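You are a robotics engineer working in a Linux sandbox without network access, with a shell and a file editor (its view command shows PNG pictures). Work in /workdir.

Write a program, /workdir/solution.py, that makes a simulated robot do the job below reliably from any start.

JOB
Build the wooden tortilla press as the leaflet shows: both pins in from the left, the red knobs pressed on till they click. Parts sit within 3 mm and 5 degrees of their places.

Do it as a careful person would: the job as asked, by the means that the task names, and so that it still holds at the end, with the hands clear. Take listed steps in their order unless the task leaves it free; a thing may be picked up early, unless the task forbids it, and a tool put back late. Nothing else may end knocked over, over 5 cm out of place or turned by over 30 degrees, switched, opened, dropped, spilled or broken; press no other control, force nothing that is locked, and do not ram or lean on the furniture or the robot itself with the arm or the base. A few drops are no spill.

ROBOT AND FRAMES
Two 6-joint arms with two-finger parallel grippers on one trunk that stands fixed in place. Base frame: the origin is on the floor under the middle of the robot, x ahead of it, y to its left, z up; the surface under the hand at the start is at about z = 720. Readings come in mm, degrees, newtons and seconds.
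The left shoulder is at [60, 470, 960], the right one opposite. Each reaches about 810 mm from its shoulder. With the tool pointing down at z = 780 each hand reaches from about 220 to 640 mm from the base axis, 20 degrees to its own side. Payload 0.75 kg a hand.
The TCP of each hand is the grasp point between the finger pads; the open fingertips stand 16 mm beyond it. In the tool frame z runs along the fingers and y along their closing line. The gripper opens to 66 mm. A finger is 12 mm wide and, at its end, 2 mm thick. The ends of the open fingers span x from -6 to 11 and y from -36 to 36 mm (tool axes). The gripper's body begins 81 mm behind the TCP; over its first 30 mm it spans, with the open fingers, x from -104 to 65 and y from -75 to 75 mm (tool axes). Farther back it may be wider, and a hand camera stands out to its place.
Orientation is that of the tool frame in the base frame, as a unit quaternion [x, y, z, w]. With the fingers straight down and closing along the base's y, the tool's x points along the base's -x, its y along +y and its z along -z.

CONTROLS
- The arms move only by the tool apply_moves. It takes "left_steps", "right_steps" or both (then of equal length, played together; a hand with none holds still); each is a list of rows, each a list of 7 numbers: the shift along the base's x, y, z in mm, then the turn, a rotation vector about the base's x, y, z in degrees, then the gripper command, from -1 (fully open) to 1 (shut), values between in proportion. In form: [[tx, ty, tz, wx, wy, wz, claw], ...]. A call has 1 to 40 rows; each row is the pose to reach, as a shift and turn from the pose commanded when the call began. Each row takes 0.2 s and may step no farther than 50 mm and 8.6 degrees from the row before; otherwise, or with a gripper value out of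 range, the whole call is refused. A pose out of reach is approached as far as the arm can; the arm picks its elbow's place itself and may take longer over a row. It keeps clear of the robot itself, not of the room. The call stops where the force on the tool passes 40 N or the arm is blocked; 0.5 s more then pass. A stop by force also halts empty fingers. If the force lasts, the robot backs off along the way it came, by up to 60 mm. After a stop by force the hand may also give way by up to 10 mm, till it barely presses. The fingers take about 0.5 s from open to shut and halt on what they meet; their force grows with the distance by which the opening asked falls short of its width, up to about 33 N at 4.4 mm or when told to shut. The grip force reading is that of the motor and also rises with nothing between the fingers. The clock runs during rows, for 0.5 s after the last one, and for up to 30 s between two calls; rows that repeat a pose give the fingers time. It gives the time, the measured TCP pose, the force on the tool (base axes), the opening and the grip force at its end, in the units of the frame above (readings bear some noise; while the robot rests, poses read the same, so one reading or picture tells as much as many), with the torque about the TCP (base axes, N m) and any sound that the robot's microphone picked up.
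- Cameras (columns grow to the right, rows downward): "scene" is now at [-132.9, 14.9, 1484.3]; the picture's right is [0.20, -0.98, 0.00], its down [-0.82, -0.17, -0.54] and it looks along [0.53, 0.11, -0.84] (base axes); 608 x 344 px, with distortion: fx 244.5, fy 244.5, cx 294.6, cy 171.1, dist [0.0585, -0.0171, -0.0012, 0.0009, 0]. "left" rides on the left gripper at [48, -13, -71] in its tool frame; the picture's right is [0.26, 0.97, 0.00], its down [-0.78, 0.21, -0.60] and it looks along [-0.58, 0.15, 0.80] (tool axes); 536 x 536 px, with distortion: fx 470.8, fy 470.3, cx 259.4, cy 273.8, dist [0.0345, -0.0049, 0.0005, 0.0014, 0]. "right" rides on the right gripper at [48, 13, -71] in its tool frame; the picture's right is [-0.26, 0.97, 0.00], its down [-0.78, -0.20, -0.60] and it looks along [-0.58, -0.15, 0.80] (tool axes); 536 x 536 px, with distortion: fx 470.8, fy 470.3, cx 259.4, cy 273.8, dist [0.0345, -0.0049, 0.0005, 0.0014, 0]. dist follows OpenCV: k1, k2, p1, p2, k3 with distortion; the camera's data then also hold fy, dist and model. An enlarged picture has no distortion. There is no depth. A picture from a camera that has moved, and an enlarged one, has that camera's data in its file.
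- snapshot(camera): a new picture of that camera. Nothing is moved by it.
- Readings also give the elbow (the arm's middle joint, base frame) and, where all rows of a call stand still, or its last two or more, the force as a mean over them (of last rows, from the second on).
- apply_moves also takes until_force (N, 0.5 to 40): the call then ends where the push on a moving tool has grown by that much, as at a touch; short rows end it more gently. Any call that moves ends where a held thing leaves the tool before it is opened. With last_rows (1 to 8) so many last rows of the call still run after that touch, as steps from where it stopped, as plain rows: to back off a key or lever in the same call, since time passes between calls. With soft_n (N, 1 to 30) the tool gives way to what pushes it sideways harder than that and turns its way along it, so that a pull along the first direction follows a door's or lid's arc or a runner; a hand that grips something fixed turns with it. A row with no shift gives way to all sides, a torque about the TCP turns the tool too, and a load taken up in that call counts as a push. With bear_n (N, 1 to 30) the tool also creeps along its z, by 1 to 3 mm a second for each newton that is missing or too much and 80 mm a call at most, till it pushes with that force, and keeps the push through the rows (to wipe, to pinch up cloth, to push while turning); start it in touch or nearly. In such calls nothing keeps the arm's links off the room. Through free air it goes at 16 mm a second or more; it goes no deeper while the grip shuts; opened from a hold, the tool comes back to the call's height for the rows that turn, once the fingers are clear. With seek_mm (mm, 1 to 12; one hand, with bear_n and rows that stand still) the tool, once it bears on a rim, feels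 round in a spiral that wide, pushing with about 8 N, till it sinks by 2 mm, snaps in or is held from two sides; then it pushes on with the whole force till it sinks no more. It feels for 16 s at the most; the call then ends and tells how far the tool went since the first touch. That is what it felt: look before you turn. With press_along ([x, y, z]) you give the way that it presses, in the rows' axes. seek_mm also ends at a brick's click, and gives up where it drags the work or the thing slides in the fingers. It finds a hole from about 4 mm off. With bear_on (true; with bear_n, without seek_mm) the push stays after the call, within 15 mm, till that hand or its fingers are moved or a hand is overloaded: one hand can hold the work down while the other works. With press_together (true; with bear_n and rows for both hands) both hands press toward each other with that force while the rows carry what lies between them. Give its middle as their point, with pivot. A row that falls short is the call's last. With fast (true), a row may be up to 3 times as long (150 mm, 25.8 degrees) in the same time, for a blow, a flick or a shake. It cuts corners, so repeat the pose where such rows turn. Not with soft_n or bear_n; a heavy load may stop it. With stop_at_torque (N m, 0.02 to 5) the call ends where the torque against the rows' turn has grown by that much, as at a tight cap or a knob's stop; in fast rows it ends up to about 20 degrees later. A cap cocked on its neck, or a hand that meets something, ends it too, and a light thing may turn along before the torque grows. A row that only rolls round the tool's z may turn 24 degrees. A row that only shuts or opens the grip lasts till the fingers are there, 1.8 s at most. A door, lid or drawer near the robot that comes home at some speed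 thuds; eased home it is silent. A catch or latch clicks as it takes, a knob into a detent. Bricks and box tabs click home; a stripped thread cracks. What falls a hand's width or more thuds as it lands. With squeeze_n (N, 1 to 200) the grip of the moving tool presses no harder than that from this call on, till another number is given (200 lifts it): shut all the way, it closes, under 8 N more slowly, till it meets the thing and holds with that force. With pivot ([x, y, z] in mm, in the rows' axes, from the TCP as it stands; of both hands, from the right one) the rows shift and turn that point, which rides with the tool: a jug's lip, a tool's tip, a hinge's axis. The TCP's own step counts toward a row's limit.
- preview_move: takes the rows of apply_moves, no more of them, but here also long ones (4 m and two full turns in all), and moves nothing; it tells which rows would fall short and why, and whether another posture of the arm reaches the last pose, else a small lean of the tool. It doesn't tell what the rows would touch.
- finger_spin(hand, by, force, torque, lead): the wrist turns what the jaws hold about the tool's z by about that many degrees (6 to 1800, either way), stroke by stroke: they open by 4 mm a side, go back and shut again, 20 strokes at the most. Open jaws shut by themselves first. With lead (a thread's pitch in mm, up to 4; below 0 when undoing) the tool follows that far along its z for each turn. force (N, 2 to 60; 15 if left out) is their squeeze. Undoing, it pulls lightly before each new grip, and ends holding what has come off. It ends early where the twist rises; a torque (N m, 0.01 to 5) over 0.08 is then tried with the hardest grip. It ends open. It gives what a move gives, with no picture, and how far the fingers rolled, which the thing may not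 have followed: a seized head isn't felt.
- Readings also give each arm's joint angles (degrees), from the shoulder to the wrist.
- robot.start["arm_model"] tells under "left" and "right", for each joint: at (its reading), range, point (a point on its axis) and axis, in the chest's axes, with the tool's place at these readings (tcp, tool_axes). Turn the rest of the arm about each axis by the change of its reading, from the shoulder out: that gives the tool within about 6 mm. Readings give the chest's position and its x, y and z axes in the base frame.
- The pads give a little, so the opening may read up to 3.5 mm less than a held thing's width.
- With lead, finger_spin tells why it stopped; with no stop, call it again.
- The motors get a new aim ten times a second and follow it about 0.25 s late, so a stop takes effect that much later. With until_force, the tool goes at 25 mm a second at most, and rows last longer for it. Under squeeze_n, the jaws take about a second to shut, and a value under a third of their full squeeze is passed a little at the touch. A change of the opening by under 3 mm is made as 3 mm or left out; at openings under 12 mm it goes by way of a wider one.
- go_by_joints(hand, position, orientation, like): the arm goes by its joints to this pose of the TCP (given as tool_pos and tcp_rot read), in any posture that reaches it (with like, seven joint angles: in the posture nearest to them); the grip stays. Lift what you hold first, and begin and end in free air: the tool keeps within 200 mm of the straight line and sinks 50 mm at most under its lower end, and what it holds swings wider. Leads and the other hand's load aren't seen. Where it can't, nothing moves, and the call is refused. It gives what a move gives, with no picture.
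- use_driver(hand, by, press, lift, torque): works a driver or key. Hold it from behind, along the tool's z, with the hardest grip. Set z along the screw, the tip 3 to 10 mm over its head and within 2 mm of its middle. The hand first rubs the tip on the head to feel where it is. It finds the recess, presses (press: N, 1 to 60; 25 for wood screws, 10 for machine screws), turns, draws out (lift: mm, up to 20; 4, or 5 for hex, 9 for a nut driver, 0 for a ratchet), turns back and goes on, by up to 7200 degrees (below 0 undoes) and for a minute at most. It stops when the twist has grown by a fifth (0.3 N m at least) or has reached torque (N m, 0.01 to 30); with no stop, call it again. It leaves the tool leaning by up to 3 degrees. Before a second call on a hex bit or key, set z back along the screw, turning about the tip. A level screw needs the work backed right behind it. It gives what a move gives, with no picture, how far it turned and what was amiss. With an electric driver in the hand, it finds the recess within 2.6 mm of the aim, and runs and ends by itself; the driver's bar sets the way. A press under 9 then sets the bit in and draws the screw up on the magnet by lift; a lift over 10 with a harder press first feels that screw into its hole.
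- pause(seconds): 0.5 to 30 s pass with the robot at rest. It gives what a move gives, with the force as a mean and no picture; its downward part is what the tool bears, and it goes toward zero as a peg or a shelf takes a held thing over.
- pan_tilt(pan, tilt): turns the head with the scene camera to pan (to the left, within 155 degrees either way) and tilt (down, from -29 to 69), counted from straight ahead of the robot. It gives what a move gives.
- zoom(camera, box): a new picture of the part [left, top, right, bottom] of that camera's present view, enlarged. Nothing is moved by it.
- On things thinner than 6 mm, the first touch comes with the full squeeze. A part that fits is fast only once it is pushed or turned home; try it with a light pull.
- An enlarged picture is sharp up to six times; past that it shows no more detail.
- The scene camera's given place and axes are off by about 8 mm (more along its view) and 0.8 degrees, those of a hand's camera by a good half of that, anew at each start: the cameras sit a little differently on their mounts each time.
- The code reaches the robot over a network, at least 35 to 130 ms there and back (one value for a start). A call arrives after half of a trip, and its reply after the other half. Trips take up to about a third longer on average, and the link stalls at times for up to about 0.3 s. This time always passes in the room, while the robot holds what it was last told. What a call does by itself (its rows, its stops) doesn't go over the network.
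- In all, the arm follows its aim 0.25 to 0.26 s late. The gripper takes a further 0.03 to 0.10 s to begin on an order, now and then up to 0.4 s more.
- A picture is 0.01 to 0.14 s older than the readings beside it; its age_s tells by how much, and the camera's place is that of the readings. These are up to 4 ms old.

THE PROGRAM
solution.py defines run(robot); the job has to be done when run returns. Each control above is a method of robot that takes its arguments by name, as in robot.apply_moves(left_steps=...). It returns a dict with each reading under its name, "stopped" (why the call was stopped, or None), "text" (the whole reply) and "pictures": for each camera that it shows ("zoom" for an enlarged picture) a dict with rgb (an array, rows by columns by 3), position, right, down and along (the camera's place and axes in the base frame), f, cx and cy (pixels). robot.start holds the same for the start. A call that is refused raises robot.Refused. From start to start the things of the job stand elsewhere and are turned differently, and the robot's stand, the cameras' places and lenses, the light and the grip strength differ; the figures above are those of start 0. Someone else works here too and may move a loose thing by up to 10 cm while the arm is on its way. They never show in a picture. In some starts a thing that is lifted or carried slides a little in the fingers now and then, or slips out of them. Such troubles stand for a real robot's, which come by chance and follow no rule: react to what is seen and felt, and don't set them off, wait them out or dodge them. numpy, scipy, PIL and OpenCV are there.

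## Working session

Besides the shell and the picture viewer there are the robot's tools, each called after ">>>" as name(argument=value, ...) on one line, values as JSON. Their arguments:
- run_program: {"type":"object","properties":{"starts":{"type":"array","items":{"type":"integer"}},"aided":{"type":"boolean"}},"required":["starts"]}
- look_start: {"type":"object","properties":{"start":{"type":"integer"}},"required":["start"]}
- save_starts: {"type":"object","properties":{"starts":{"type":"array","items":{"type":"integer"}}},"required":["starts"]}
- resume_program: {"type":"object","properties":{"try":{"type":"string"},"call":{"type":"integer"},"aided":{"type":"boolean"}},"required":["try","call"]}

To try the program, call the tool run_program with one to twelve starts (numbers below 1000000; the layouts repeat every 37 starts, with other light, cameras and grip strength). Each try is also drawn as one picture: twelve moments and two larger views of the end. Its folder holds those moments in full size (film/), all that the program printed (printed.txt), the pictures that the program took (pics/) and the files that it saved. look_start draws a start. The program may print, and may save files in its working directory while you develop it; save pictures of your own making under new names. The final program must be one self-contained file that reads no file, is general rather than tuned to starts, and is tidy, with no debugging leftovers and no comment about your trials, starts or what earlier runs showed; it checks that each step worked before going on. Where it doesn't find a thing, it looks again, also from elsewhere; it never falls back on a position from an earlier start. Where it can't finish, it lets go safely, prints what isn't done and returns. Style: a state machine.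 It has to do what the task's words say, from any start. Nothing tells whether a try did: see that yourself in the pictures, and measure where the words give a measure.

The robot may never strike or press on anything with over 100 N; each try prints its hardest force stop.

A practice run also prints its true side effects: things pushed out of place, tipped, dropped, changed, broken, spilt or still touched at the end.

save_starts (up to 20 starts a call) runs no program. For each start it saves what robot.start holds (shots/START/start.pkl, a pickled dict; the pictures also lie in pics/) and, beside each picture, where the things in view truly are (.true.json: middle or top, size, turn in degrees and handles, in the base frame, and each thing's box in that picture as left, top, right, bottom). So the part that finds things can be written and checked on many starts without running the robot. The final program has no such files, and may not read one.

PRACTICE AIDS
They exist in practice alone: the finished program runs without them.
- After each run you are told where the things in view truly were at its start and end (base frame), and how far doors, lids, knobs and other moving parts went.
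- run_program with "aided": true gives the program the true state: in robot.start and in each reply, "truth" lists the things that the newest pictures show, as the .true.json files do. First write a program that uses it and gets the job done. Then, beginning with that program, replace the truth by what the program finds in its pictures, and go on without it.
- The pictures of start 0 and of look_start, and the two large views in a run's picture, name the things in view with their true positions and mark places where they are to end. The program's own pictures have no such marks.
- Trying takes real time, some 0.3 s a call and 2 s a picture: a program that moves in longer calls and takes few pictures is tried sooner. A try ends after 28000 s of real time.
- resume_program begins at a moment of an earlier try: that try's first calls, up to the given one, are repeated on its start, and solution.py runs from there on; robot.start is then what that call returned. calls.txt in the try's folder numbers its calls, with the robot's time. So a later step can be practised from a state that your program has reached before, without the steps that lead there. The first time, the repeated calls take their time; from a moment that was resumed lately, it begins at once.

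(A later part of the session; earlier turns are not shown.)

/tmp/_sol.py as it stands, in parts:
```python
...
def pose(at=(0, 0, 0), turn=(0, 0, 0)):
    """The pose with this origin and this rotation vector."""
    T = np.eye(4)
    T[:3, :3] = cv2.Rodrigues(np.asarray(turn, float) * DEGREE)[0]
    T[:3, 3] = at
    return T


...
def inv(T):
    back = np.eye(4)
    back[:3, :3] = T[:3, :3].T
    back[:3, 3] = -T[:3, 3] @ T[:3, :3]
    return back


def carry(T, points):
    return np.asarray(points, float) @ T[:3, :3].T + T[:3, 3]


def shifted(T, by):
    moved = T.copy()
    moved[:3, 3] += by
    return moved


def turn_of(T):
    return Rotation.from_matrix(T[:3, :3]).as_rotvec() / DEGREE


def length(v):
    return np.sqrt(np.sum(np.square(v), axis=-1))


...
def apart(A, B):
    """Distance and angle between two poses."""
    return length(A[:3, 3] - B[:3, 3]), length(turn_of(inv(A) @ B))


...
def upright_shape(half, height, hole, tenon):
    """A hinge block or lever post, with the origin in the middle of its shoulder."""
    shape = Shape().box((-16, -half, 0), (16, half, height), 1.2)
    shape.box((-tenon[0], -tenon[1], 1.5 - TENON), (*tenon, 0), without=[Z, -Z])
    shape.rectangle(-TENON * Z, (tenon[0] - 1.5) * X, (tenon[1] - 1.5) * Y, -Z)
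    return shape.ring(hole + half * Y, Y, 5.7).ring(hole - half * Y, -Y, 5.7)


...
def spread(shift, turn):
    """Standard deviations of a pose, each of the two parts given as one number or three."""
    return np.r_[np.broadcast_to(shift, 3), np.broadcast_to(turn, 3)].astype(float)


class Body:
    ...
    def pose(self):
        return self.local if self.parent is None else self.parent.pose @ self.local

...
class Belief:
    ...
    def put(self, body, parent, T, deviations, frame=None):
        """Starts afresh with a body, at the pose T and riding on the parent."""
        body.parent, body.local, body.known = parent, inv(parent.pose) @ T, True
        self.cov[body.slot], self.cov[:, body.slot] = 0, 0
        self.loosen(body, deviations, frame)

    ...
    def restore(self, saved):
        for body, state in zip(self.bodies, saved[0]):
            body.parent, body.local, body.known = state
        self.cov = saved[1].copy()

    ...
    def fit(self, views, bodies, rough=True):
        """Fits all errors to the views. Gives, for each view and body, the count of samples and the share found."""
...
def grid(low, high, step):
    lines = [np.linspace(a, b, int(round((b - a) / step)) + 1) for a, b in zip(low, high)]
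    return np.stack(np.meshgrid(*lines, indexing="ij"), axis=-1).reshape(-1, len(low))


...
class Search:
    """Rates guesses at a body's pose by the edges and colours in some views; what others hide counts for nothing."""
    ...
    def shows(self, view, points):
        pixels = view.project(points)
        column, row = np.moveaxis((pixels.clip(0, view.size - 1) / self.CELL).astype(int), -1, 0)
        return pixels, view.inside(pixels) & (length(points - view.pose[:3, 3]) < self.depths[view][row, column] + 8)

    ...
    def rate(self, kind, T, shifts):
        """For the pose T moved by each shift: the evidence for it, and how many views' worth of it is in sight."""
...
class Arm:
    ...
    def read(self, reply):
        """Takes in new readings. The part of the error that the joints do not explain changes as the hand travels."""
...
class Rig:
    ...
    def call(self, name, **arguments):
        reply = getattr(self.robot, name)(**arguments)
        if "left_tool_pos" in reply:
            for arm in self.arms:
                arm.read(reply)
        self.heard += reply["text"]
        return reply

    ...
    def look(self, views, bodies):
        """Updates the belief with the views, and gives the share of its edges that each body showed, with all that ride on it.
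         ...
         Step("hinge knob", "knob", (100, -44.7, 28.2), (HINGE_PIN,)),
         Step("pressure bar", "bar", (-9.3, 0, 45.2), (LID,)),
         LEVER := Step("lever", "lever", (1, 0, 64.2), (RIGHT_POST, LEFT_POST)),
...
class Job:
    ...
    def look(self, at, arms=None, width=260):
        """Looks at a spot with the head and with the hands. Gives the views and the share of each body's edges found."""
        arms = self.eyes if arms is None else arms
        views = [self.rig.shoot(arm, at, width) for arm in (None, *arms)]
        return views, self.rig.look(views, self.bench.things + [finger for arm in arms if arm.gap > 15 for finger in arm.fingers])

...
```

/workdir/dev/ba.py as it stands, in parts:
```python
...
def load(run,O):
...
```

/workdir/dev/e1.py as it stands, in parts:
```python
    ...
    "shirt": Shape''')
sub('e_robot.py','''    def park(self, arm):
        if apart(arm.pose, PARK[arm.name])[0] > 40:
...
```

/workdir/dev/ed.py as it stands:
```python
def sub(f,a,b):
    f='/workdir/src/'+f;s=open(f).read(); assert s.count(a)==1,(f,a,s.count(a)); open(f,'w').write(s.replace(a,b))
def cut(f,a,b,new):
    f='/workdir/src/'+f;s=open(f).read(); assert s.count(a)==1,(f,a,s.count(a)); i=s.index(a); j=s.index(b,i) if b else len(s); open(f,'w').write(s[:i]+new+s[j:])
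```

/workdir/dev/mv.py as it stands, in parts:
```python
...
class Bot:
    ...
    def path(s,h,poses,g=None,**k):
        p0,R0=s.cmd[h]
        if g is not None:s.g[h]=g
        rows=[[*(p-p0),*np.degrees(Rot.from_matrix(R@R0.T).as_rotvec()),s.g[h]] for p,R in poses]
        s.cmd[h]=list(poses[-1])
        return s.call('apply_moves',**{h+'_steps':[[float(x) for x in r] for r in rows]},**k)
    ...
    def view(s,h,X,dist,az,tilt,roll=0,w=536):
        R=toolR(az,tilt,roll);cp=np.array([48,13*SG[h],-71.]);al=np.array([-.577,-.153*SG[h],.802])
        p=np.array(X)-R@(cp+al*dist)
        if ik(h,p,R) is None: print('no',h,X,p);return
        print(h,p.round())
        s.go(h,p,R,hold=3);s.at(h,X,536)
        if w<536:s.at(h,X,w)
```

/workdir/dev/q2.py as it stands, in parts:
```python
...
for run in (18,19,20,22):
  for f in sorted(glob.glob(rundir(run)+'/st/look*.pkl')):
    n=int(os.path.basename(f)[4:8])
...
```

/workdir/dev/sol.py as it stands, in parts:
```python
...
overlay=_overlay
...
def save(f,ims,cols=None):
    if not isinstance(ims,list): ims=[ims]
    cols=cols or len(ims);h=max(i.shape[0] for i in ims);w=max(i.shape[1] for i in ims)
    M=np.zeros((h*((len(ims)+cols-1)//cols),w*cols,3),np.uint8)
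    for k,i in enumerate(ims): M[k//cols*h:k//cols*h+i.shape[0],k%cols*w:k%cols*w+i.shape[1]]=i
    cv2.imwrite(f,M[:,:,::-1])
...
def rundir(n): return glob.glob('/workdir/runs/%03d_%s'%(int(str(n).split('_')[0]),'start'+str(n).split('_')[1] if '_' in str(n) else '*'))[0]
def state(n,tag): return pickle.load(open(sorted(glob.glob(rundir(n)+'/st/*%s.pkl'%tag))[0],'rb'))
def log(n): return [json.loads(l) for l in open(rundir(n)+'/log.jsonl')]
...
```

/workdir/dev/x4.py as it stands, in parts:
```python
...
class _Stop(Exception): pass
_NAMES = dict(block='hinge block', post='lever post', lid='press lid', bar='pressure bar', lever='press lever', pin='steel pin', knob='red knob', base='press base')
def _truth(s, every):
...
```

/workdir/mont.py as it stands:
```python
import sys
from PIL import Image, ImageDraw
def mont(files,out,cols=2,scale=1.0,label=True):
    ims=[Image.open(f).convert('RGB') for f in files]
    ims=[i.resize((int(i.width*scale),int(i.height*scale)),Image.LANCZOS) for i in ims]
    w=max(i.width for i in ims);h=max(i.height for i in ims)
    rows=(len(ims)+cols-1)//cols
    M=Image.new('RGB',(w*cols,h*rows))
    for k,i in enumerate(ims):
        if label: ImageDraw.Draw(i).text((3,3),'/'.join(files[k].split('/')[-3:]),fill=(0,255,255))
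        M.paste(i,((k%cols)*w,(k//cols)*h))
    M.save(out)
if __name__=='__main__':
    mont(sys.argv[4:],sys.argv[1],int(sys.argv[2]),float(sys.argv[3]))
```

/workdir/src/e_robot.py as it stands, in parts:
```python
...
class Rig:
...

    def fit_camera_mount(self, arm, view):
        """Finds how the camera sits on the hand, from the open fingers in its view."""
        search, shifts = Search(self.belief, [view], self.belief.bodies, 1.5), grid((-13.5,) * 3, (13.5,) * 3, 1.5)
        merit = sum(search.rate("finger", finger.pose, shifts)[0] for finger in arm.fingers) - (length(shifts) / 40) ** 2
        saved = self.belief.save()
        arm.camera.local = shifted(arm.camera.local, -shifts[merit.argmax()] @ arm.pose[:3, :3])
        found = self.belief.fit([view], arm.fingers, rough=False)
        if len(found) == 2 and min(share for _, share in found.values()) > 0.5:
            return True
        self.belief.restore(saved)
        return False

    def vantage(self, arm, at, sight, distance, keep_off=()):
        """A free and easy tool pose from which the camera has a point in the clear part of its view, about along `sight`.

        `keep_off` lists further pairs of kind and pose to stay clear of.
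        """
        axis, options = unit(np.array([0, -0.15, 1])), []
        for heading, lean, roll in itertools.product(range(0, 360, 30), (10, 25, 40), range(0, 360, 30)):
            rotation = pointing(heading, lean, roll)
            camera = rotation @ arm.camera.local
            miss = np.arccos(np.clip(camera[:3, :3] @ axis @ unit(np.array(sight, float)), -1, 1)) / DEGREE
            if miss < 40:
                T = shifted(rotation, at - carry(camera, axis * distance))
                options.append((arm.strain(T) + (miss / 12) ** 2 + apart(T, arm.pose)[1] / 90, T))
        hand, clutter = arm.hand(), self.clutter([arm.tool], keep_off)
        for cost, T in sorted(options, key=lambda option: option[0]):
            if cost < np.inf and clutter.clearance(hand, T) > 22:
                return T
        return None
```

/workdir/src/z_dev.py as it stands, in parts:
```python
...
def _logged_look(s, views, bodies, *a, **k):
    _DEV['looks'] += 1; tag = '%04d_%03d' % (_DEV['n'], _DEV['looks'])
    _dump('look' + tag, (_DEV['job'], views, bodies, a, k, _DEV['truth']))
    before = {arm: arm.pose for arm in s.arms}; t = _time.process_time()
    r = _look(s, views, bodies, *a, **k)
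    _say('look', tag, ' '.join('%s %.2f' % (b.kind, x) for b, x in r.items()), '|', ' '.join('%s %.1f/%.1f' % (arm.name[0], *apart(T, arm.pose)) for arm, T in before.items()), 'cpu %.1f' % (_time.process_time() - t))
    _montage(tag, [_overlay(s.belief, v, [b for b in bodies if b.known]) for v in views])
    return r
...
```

View /tmp/a.jpg

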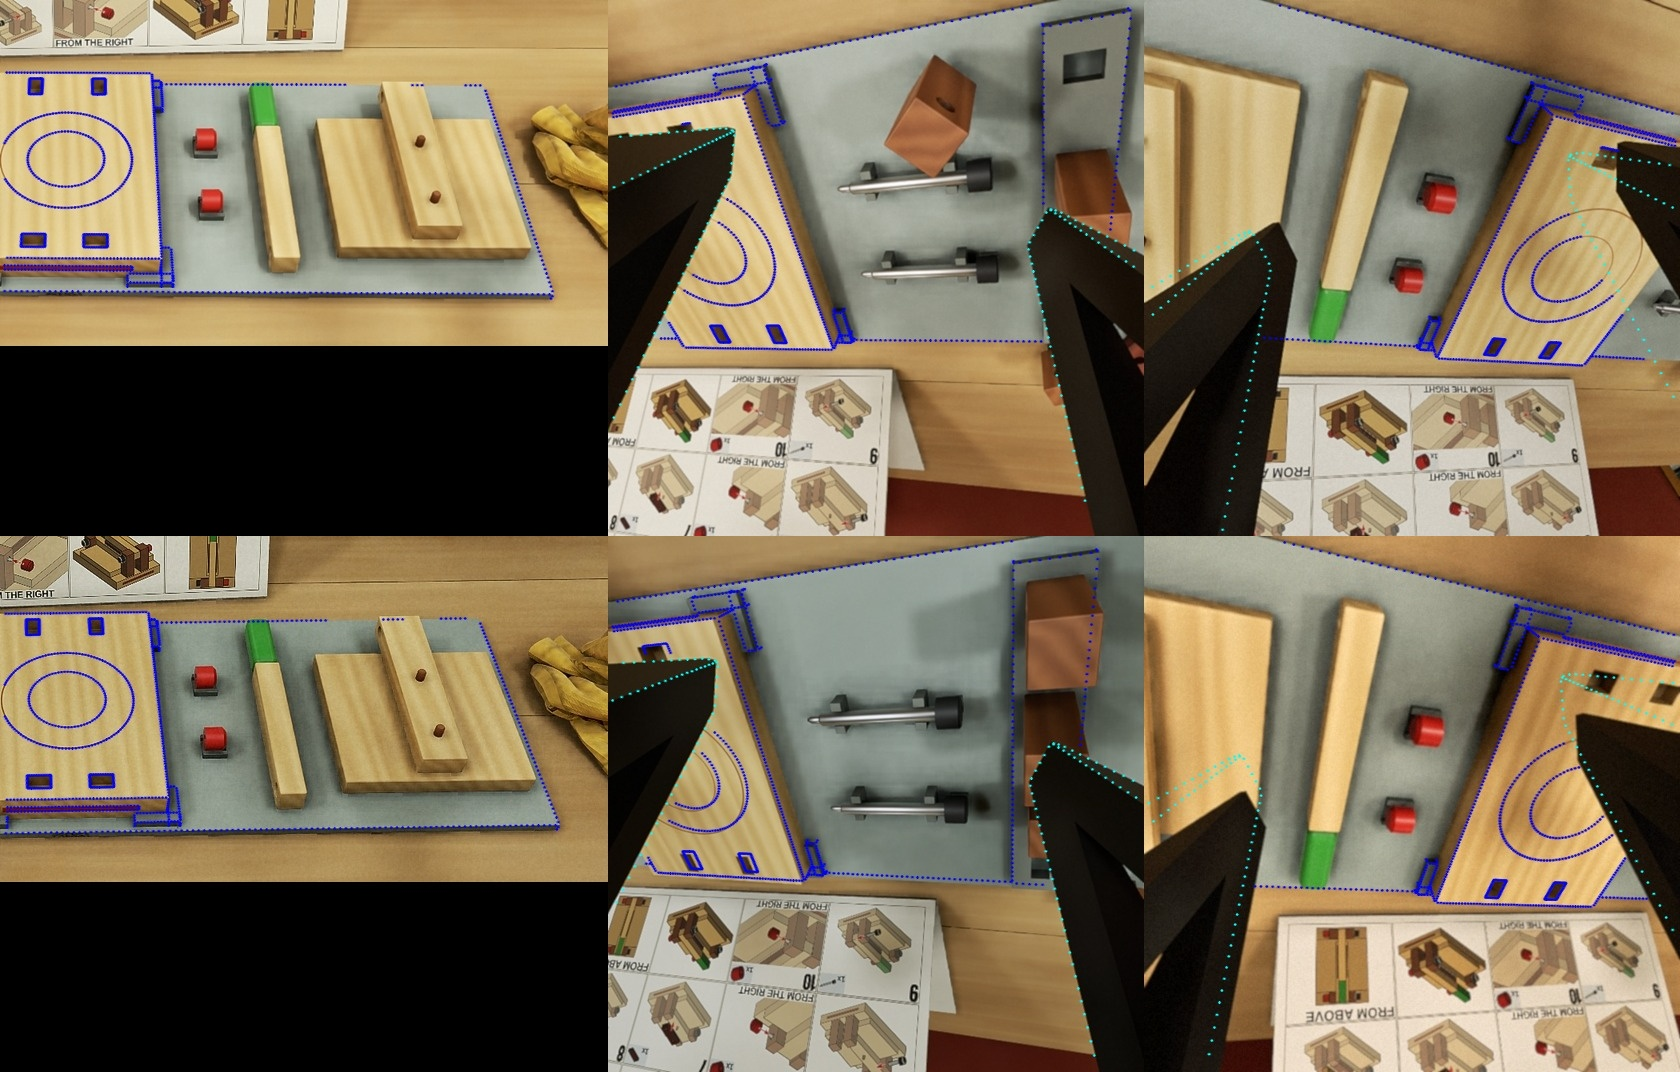

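```bash
cd /workdir/dev; cat > t_mount.py <<'EOF'
from sol import *
for s in (8,10):
    job,views,bodies,a,k,truth=state('27_%d'%s,'look0011_002')
    rig=job.rig;arm=rig.right;view=views[2]
    search, shifts = Search(rig.belief, [view], rig.belief.bodies, 1.5), grid((-18,) * 3, (18,) * 3, 1.5)
    raw = sum(search.rate("finger", finger.pose, shifts)[0] for finger in arm.fingers)
    merit=raw - (length(shifts) / 40) ** 2
    for i in np.argsort(-merit)[:5]: print(s,-shifts[i]@arm.pose[:3,:3],merit[i].round(2),raw[i].round(2))
    saved=rig.belief.save()
    arm.camera.local = shifted(arm.camera.local, -shifts[merit.argmax()] @ arm.pose[:3, :3])
    view.pose=arm.camera.pose
    im1=overlay(rig.belief,view,arm.fingers)
    print(rig.belief.fit([view], arm.fingers, rough=False).values())
    save('/tmp/m%d.png'%s,[im1,overlay(rig.belief,view,arm.fingers)])
for s in (0,2,3,4,5,6,7,8,9,10,11,12):
    j0=state('27_%d'%s,'0000_survey');j1=state('27_%d'%s,'draw_base')
    print(s,*[np.r_[(a1.camera.local[:3,3]-a0.camera.local[:3,3]),turn_of(inv(a0.camera.local)@a1.camera.local)].round(1) for a0,a1 in zip(j0.rig.arms,j1.rig.arms)])
EOF
python3 t_mount.py; cd ..; python3 mont.py /tmp/a.png 1 1 /tmp/m8.png /tmp/m10.png
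```

```text
8 [0. 0. 0.] 1.04 1.04
8 [-0.13  0.22 -1.48] 1.03 1.03
8 [-1.17 -0.97  1.48] 1.03 1.03
8 [-0.25  0.44 -2.96] 1.02 1.03
8 [ 0.49 -0.84 -3.21] 1.01 1.02
dict_values([(62, np.float32(0.18422014)), (62, np.float32(0.21595453))])
10 [1.43 0.53 1.48] 1.14 1.15
10 [1.3  0.75 0.  ] 1.13 1.13
10 [0. 0. 0.] 1.13 1.13
10 [ 0.26 -0.44  2.96] 1.12 1.13
10 [ 0.13 -0.22  1.48] 1.12 1.12
dict_values([(59, np.float32(0.49179065)), (59, np.float32(0.22746068))])
0 [-6.6  4.2  4.4  0.1 -0.1  0.1] [-0.6 -1.   0.7 -0.3  0.  -0.1]
2 [-0.4  3.3 -2.8 -0.3 -0.1 -0.1] [ 4.  -2.4 -3.4 -0.3  0.2 -0.3]
3 [-0.1 -0.1  4.6 -0.1 -0.1 -0. ] [ 0.7  0.7 -2.7 -0.2  0.1  0.4]
4 [-1.8  1.9 -2.4 -0.4  0.1 -0.3] [ 4.1 -4.2  2.  -0.1  0.1  0.1]
5 [-2.7 -0.2  0.3 -0.5 -0.2  0.4] [-1.9  0.9  2.6 -0.5  0.5  0.2]
6 [ 2.  -0.5  0.9  0.2  0.1 -0.2] [-5.5 -0.6  2.4 -0.3 -0.1  0.2]
7 [ 7.3 -5.6 -0.3 -0.2 -0.2  0. ] [-5.  -6.3  5.2 -0.3  0.1 -0.2]
8 [-2.3 -3.9 -2.4 -0.6  0.1  0. ] [ 2.8 -1.8  1.  -0.1  0.1  0. ]
9 [ 6.  -2.1 -6.7  0.2 -0.6 -0.3] [-3.4  1.4  3.5 -0.1  0.1 -0. ]
10 [-5.3 -1.9  2.  -0.2  0.1  0.5] [-1.  -0.1 -0.3  0.1  0.   0. ]
11 [-1.7  1.2  0.5 -0.3  0.2 -0.4] [-1.8  1.1 -1.5 -0.6  0.3  0.1]
12 [-4.7 -0.4  2.6 -0.5  0.1  0.1] [ 3.2 -2.3 -2.6 -0.3  0.1 -0.4]
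```

View /tmp/a.png

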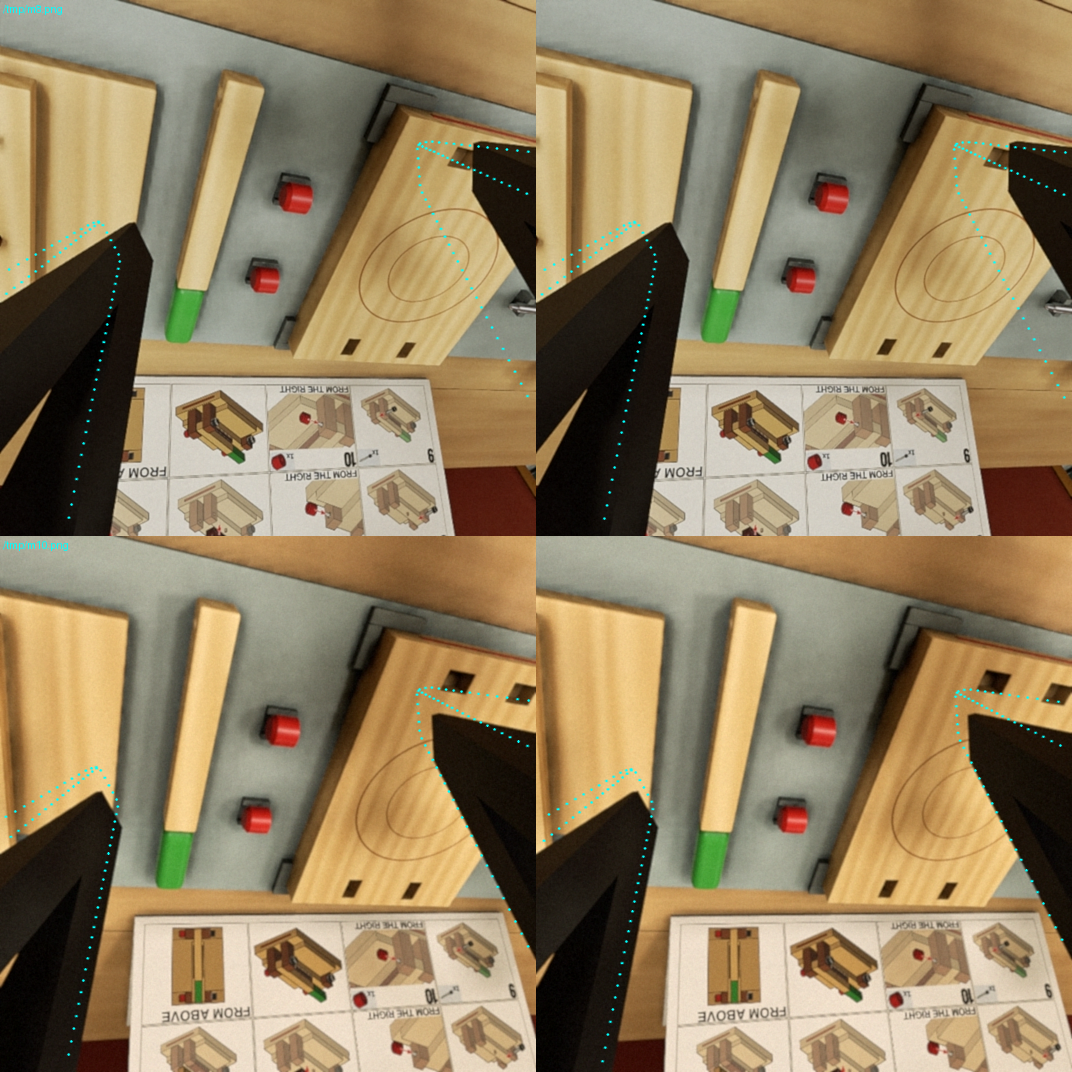

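```bash
cd /workdir/dev; sed -i 's/view=views\[2\]/view=views[2];view.pose=arm.camera.pose/; /^for s in (0,2/,$d' t_mount.py; python3 t_mount.py; cd ..; python3 mont.py /tmp/a.png 1 1 /tmp/m8.png /tmp/m10.png
```

```text
8 [ 1.25 -8.12  0.21] 0.97 1.01
8 [ 2.42 -7.14 -1.26] 0.96 1.0
8 [ 1.12 -7.9  -1.26] 0.94 0.99
8 [ 1.38 -8.34  1.69] 0.94 0.99
8 [ 0.63 -7.06  1.95] 0.94 0.97
dict_values([(40, np.float32(0.32064167)), (71, np.float32(0.77922255))])
10 [ 3.72 -0.44  4.18] 1.12 1.14
10 [5.02 0.31 4.18] 1.11 1.14
10 [5.15 0.09 5.66] 1.11 1.15
10 [4.89 0.53 2.7 ] 1.11 1.13
10 [ 3.85 -0.67  5.66] 1.11 1.14
dict_values([(57, np.float32(0.45928168)), (60, np.float32(0.55987173))])
```

View /tmp/a.png

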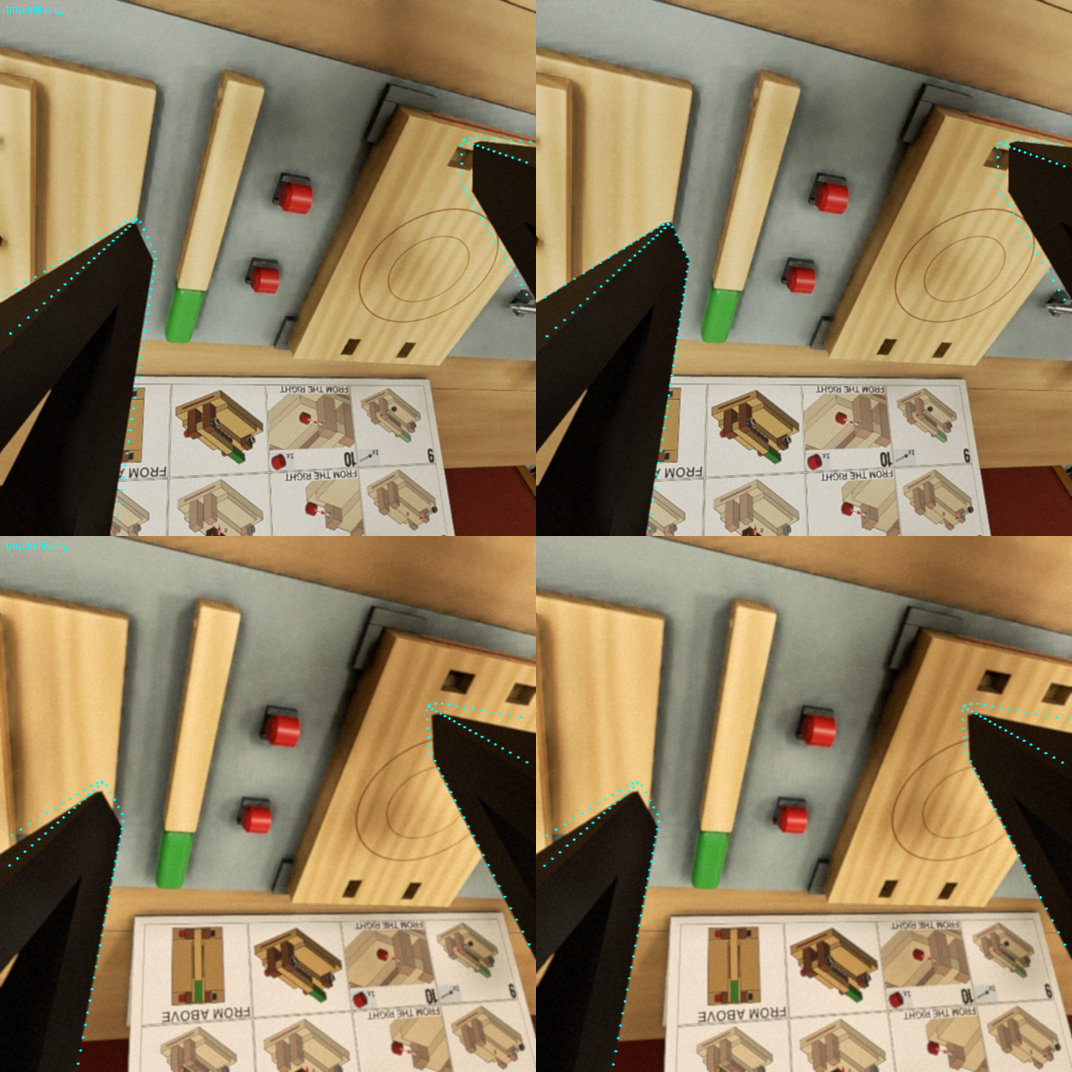

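```bash
cd /workdir/dev; python3 - <<'EOF'
from ed import *
cut('e_robot.py','    def fit_camera_mount','    def vantage','''    def fit_camera_mount(self, arm, view):
        """Finds how the camera sits on the hand, from the open fingers in its view."""
        saved = self.belief.save()
        for step in (1.5, 0.7, 0.3):
            search, shifts = Search(self.belief, [view], self.belief.bodies, step), step * grid((-9,) * 3, (9,) * 3, 1)
            merit = sum(search.rate("finger", finger.pose, shifts)[0] for finger in arm.fingers) - (length(shifts) / 40) ** 2
            arm.camera.local = shifted(arm.camera.local, -shifts[merit.argmax()] @ arm.pose[:3, :3])
            view.pose = arm.camera.pose
        found = self.belief.fit([view], arm.fingers, rough=False)
        if len(found) == 2 and min(share for _, share in found.values()) > 0.6:
            return True
        self.belief.restore(saved)
        view.pose = arm.camera.pose
        return False

''')
EOF
cat > t_mount.py <<'EOF'
from sol import *
for s in (0,2,3,4,5,6,7,8,9,10,11,12):
    j0=state('27_%d'%s,'0000_survey')
    job,views,bodies,a,k,truth=state('27_%d'%s,'look0011_002')
    rig=job.rig;out=[]
    for arm,a0,view in zip(rig.arms,j0.rig.arms,views[1:]):
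        old=arm.camera.local
        rig.belief.put(arm.camera,arm.tool,arm.pose@a0.camera.local,spread(3.5,0.35));view.pose=arm.camera.pose
        t=time.time();ok=rig.fit_camera_mount(arm,view)
        sv=rig.belief.save();f=rig.belief.fit([view], arm.fingers, rough=False);rig.belief.restore(sv)
        out+=[ok,(arm.camera.local[:3,3]-a0.camera.local[:3,3]).round(1),[round(float(x[1]),2) for x in f.values()],'%.1fs'%(time.time()-t)]
    print(s,*out)
EOF
python3 t_mount.py
```

```text
0 True [-6.4  4.1  4.6] [1.0, 1.0] 0.8s True [-0.7 -1.   0.7] [0.98, 0.92] 0.7s
2 True [-0.5  3.2 -2.7] [0.8, 0.97] 0.7s True [ 3.9 -2.3 -3.5] [0.98, 0.92] 0.7s
3 True [-0.1 -0.1  4.6] [0.98, 0.98] 0.7s True [ 0.5  0.8 -2.8] [0.98, 0.98] 0.7s
4 True [-2.   2.  -2.4] [0.91, 0.98] 0.7s True [ 4.3 -4.2  2.3] [0.98, 0.93] 0.7s
5 True [-3.  -0.3  0.2] [0.85, 1.0] 0.7s True [-2.2  1.3  2.5] [0.95, 0.98] 0.7s
6 True [ 2.3 -0.4  1.1] [0.92, 1.0] 0.7s True [-5.7 -0.5  2.3] [1.0, 0.98] 0.7s
7 True [ 7.2 -5.7 -0.3] [0.93, 0.9] 0.7s True [-5.1 -6.2  5.2] [0.97, 0.91] 0.6s
8 True [-2.5 -3.7 -2.6] [0.95, 1.0] 0.7s True [ 0.6 -8.4  4.9] [1.0, 0.9] 0.7s
9 True [ 5.9 -2.6 -6.4] [0.92, 0.94] 0.7s True [-3.4  1.1  4.3] [1.0, 0.98] 0.7s
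10 True [-5.1 -1.4  2.4] [0.91, 0.98] 0.7s True [ 4.6 -0.6  7.7] [0.87, 0.95] 0.7s
11 True [-1.8  1.5  0.4] [0.94, 0.96] 0.7s True [-2.1  1.2 -1.6] [0.98, 0.95] 0.7s
12 True [-4.8 -0.   2.5] [0.97, 0.98] 0.7s True [ 3.2 -2.4 -2.7] [0.98, 0.89] 0.7s
```

```bash
cd /workdir/dev; cat > rp.py <<'EOF'
from sol import *
NAMES = dict(block='hinge block', post='lever post', lid='press lid', bar='pressure bar', lever='press lever', pin='steel pin', knob='red knob', base='press base')
def replay(run):
    "yields the job and the views after each look of a survey"
    job=state(run,'0000_survey');rig=job.rig;L=log(run);n=0
    for k,f in enumerate(sorted(glob.glob(rundir(run)+'/st/look*.pkl'))):
        j,views,bodies,a,kw,truth=pickle.load(open(f,'rb'));call=int(os.path.basename(f)[4:8])
        for e in L[n:call]:
            if 'left_tool_pos' in e:
                for arm in rig.arms: arm.read(e)
        n=call
        m=dict(zip(j.belief.bodies,job.belief.bodies))
        if k==0: job.belief.put(rig.eye,rig.room,j.rig.eye.pose,spread(8,0.6))
        for v in views: v.camera=m[v.camera];v.pose=v.camera.pose
        if k==1:
            for arm,v in zip(rig.arms,views[1:]): assert rig.fit_camera_mount(arm,v)
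        before=[a.pose for a in rig.arms]
        sh=rig.look(views,job.bench.things+[m[b] for b in bodies if b.kind=='finger'])
        yield k,job,views,sh,[apart(a.pose,T) for a,T in zip(rig.arms,before)]
def truths(run):
    s=int(run.split('_')[1]);T={}
    for f in sorted(glob.glob(rundir(run)+'/st/look*.pkl')):
        t=pickle.load(open(f,'rb'))[5]
        for x in (t['things'] if isinstance(t,dict) else t or []):
            if 'centre' in x: T[x['name'],tuple(x['centre'])]=x
    return list(T.values())
EOF
cat > t_col.py <<'EOF'
from rp import *
for s in (0,2,3,4,5,6,7,8,9,10,11,12):
    run='27_%d'%s;T=truths(run);out={};mv=[]
    for k,job,views,sh,moved in replay(run):
        mv.append('%.1f/%.1f'%moved[0]+' %.2f'%sh.get(job.bench.board,0))
        if k<2: continue
        base=[t for t in T if t['name']=='press base'][0];off=job.base.middle-base['centre']
        for vi,v in enumerate(views):
            hsv=cv2.cvtColor(cv2.GaussianBlur(v.rgb.astype(np.float32)/255,(0,0),1.0),cv2.COLOR_RGB2HSV)
            S=Search(job.belief,[v],(),3)
            for kind in ('block','post','bar','base','board'):
                pts=[np.array(t['centre'])+off+d for t in T if t['name']==NAMES.get(kind) for d in grid((-6,-6,0),(6,6,6),6)] if kind!='board' else carry(job.bench.board.pose,grid((-110,110,0),(110,130,0),20))
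                if not len(pts): continue
                px,ok=S.shows(v,np.array(pts))
                c=hsv[px[ok,1].astype(int),px[ok,0].astype(int)];c[:,0]=(c[:,0]+180)%360-180
                out.setdefault((vi,kind),[]).append(c)
    print(s,mv)
    for vi in (0,1):
        print('   ',vi,*['%s h%s s%.2f v%.2f'%(kind,np.percentile(c[:,0],(10,50,90)).round().astype(int),*np.median(c[:,1:],axis=0)) for (i,kind),c in ((k,np.vstack(c)) for k,c in out.items()) if i==vi and len(c) and kind in('block','bar','board')])
EOF
python3 t_col.py
```

```text
0 ['0.0/0.0 0.96', '4.8/1.3 0.97', '3.6/0.2 0.91', '0.9/0.2 0.91', '0.7/0.5 0.93']
    0 block h[21 23 24] s0.78 v0.39 bar h[13 13 14] s0.72 v0.39 board h[59 64 68] s0.12 v0.64
    1 block h[22 23 24] s0.80 v0.36 bar h[13 13 14] s0.69 v0.42 board h[32 69 74] s0.11 v0.67
2 ['0.0/0.0 0.96', '4.3/2.7 0.95', '2.3/0.3 0.89', '0.5/0.2 0.90', '0.5/0.4 0.93']
    0 block h[22 23 24] s0.79 v0.40 bar h[12 13 14] s0.68 v0.39 board h[64 69 72] s0.11 v0.65
    1 block h[19 23 24] s0.77 v0.29 bar h[12 13 14] s0.59 v0.43 board h[63 73 77] s0.09 v0.67
3 ['0.0/0.0 0.97', '4.2/1.4 0.97', '1.3/0.2 0.90', '0.6/0.0 0.89', '1.7/0.3 0.94']
    0 block h[18 22 23] s0.79 v0.35 bar h[12 13 14] s0.72 v0.40 board h[52 54 58] s0.12 v0.70
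    1 block h[21 23 24] s0.77 v0.41 bar h[12 13 14] s0.63 v0.49 board h[57 65 70] s0.09 v0.83
4 ['0.0/0.0 0.96', '5.2/2.0 0.97', '1.7/0.2 0.92', '0.8/0.0 0.92', '0.5/0.2 0.95']
    0 block h[22 23 24] s0.77 v0.40 bar h[12 13 14] s0.69 v0.36 board h[71 77 81] s0.10 v0.59
    1 block h[21 22 23] s0.72 v0.46 bar h[12 13 13] s0.68 v0.39 board h[39 73 80] s0.09 v0.57
5 ['0.0/0.0 0.95', '4.5/2.5 0.96', '4.1/0.3 0.89', '0.2/0.2 0.89', '0.6/0.1 0.93']
    0 block h[21 22 23] s0.73 v0.42 bar h[12 13 14] s0.73 v0.33 board h[68 73 76] s0.10 v0.60
    1 block h[18 23 24] s0.74 v0.39 bar h[12 12 13] s0.61 v0.35 board h[65 85 89] s0.09 v0.58
6 ['0.0/0.0 0.96', '7.4/1.8 0.98', '3.8/0.5 0.89', '0.9/0.2 0.89', '1.5/0.4 0.92']
    0 block h[22 23 23] s0.78 v0.39 bar h[12 13 13] s0.70 v0.40 board h[55 57 60] s0.11 v0.63
    1 block h[21 23 25] s0.73 v0.44 bar h[13 14 14] s0.68 v0.43 board h[47 62 65] s0.11 v0.70
7 ['0.0/0.0 0.93', '8.3/4.0 0.97', '0.8/0.3 0.87', '0.6/0.2 0.86', '0.7/0.2 0.91']
    0 block h[23 24 25] s0.74 v0.39 bar h[12 13 13] s0.63 v0.39 board h[130 133 140] s0.08 v0.70
    1 block h[18 24 25] s0.77 v0.32 bar h[13 13 14] s0.59 v0.41 board h[ 75 105 113] s0.08 v0.69
8 ['0.0/0.0 0.96', '4.7/4.0 0.96', '3.2/0.2 0.91', '1.2/0.1 0.91', '2.0/0.5 0.91']
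    0 block h[21 23 24] s0.76 v0.32 bar h[13 13 14] s0.71 v0.35 board h[83 87 91] s0.09 v0.65
    1 block h[21 23 24] s0.78 v0.32 bar h[12 13 13] s0.70 v0.39 board h[16 75 80] s0.08 v0.63
9 ['0.0/0.0 0.95', '6.0/4.2 0.96', '3.7/0.3 0.89', '0.6/0.2 0.88', '0.8/0.5 0.94']
    0 block h[20 24 25] s0.80 v0.31 bar h[13 14 14] s0.69 v0.36 board h[81 85 90] s0.12 v0.57
    1 block h[16 23 24] s0.76 v0.40 bar h[12 13 14] s0.69 v0.36 board h[50 71 76] s0.11 v0.52
10 ['0.0/0.0 0.92', '4.5/6.8 0.84', '5.2/0.8 0.87', '2.1/0.8 0.88', '2.9/0.3 0.93']
    0 block h[23 25 26] s0.80 v0.27 bar h[13 14 15] s0.69 v0.31 board h[ 98 105 110] s0.10 v0.54
    1 block h[21 24 25] s0.79 v0.30 bar h[12 13 14] s0.66 v0.31 board h[110 129 132] s0.08 v0.55
11 ['0.0/0.0 0.96', '5.8/2.2 0.97', '1.9/0.5 0.89', '0.2/0.2 0.90', '1.0/0.4 0.91']
    0 block h[17 23 24] s0.77 v0.37 bar h[13 13 15] s0.71 v0.38 board h[63 67 71] s0.12 v0.64
    1 block h[22 23 24] s0.79 v0.39 bar h[14 14 15] s0.64 v0.39 board h[31 59 62] s0.13 v0.63
12 ['0.0/0.0 0.96', '11.9/4.5 0.96', '3.7/0.2 0.90', '0.8/0.3 0.91', '1.1/0.2 0.94']
    0 block h[22 23 25] s0.62 v0.59 bar h[10 11 12] s0.60 v0.43 board h[101 113 134] s0.03 v0.71
    1 block h[22 24 26] s0.57 v0.73 bar h[ 5  9 10] s0.46 v0.56 board h[152 167 172] s0.05 v0.83
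```

```bash
cd /workdir/dev; cat > t10.py <<'EOF'
from rp import *
for k,job,views,sh,moved in replay('27_10'):
    print(k,moved,[a.linkage.local.round(1) for a in job.rig.arms],job.rig.eye.local[:3,3],job.bench.board.at)
    if k==1:
        print(job.belief.fit(views,job.bench.things,False).values())
        save('/tmp/a.png',[overlay(job.belief,v,job.bench.things) for v in views])
EOF
python3 t10.py
```

```text
0 [(np.float64(0.0), np.float64(0.0)), (np.float64(0.0), np.float64(0.0))] [array([0., 0., 0., 0., 0., 0., 0., 0., 0., 0., 0., 0.]), array([0., 0., 0., 0., 0., 0., 0., 0., 0., 0., 0., 0.])] [-126.12    0.77 1501.64] [589.84 -20.01 727.53]
1 [(np.float64(4.470078305977785), np.float64(6.758762445979558)), (np.float64(2.3834583094836566), np.float64(2.724676034909757))] [array([-1.8, -0.5,  0.5,  4.5, -0.6,  2.2, -0.1,  0.2, -0. , -0.4,  0.3, -0.2]), array([-0.9,  0.6, -0.6,  1.3,  1.4,  0.8,  0.2, -0.2,  0. ,  0.7,  0.2,  0.4])] [-127.47   -7.36 1498.01] [588.62 -40.7  726.96]
dict_values([(305, np.float32(0.9585315)), (644, np.float32(0.99995565)), (317, np.float32(0.71505505)), (441, np.float32(0.43784198)), (225, np.float32(0.898238)), (570, np.float32(0.97320366))])
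2 [(np.float64(5.497313484888339), np.float64(0.8487272509392252)), (np.float64(3.7420019115923164), np.float64(0.5532420711563144))] [array([-1. , -0. ,  1.2,  4.4, -1.1,  3.4, -0.5, -0.2, -0.2, -0. ,  1.4,  0.4]), array([-1.5,  0.5, -0.3,  1.4,  1.2, -0.2,  0.1, -0.1,  0. ,  0.6, -0.2,  0.3])] [-129.22  -17.98 1496.3 ] [587.98 -43.99 725.81]
3 [(np.float64(2.3387163619085767), np.float64(0.9389724893003186)), (np.float64(1.6728742439303061), np.float64(0.08279520719685048))] [array([-1.1,  0.7,  0.2,  4.7,  0.1,  3.5, -1. , -0.2,  0. , -0. ,  1.6, -0.7]), array([-1.5,  0.4, -0.4,  1.4,  1.6, -0.2,  0.1, -0.1,  0. ,  0.7, -0.2,  0.4])] [-129.12  -18.77 1499.11] [587.19 -44.52 727.68]
4 [(np.float64(3.0257715783741), np.float64(0.35855172240162364)), (np.float64(1.6123328234911103), np.float64(0.06323373273757897))] [array([-1. ,  0.9, -0.2,  5. , -0. ,  3.4, -0.7, -0.3, -0.2, -0.1,  1.8, -0.3]), array([-1.8,  0.4, -0.4,  1.4,  1.6, -0.5,  0.1, -0.1,  0. ,  0.7, -0.3,  0.4])] [-128.21  -20.63 1498.31] [588.1  -46.88 726.93]
```

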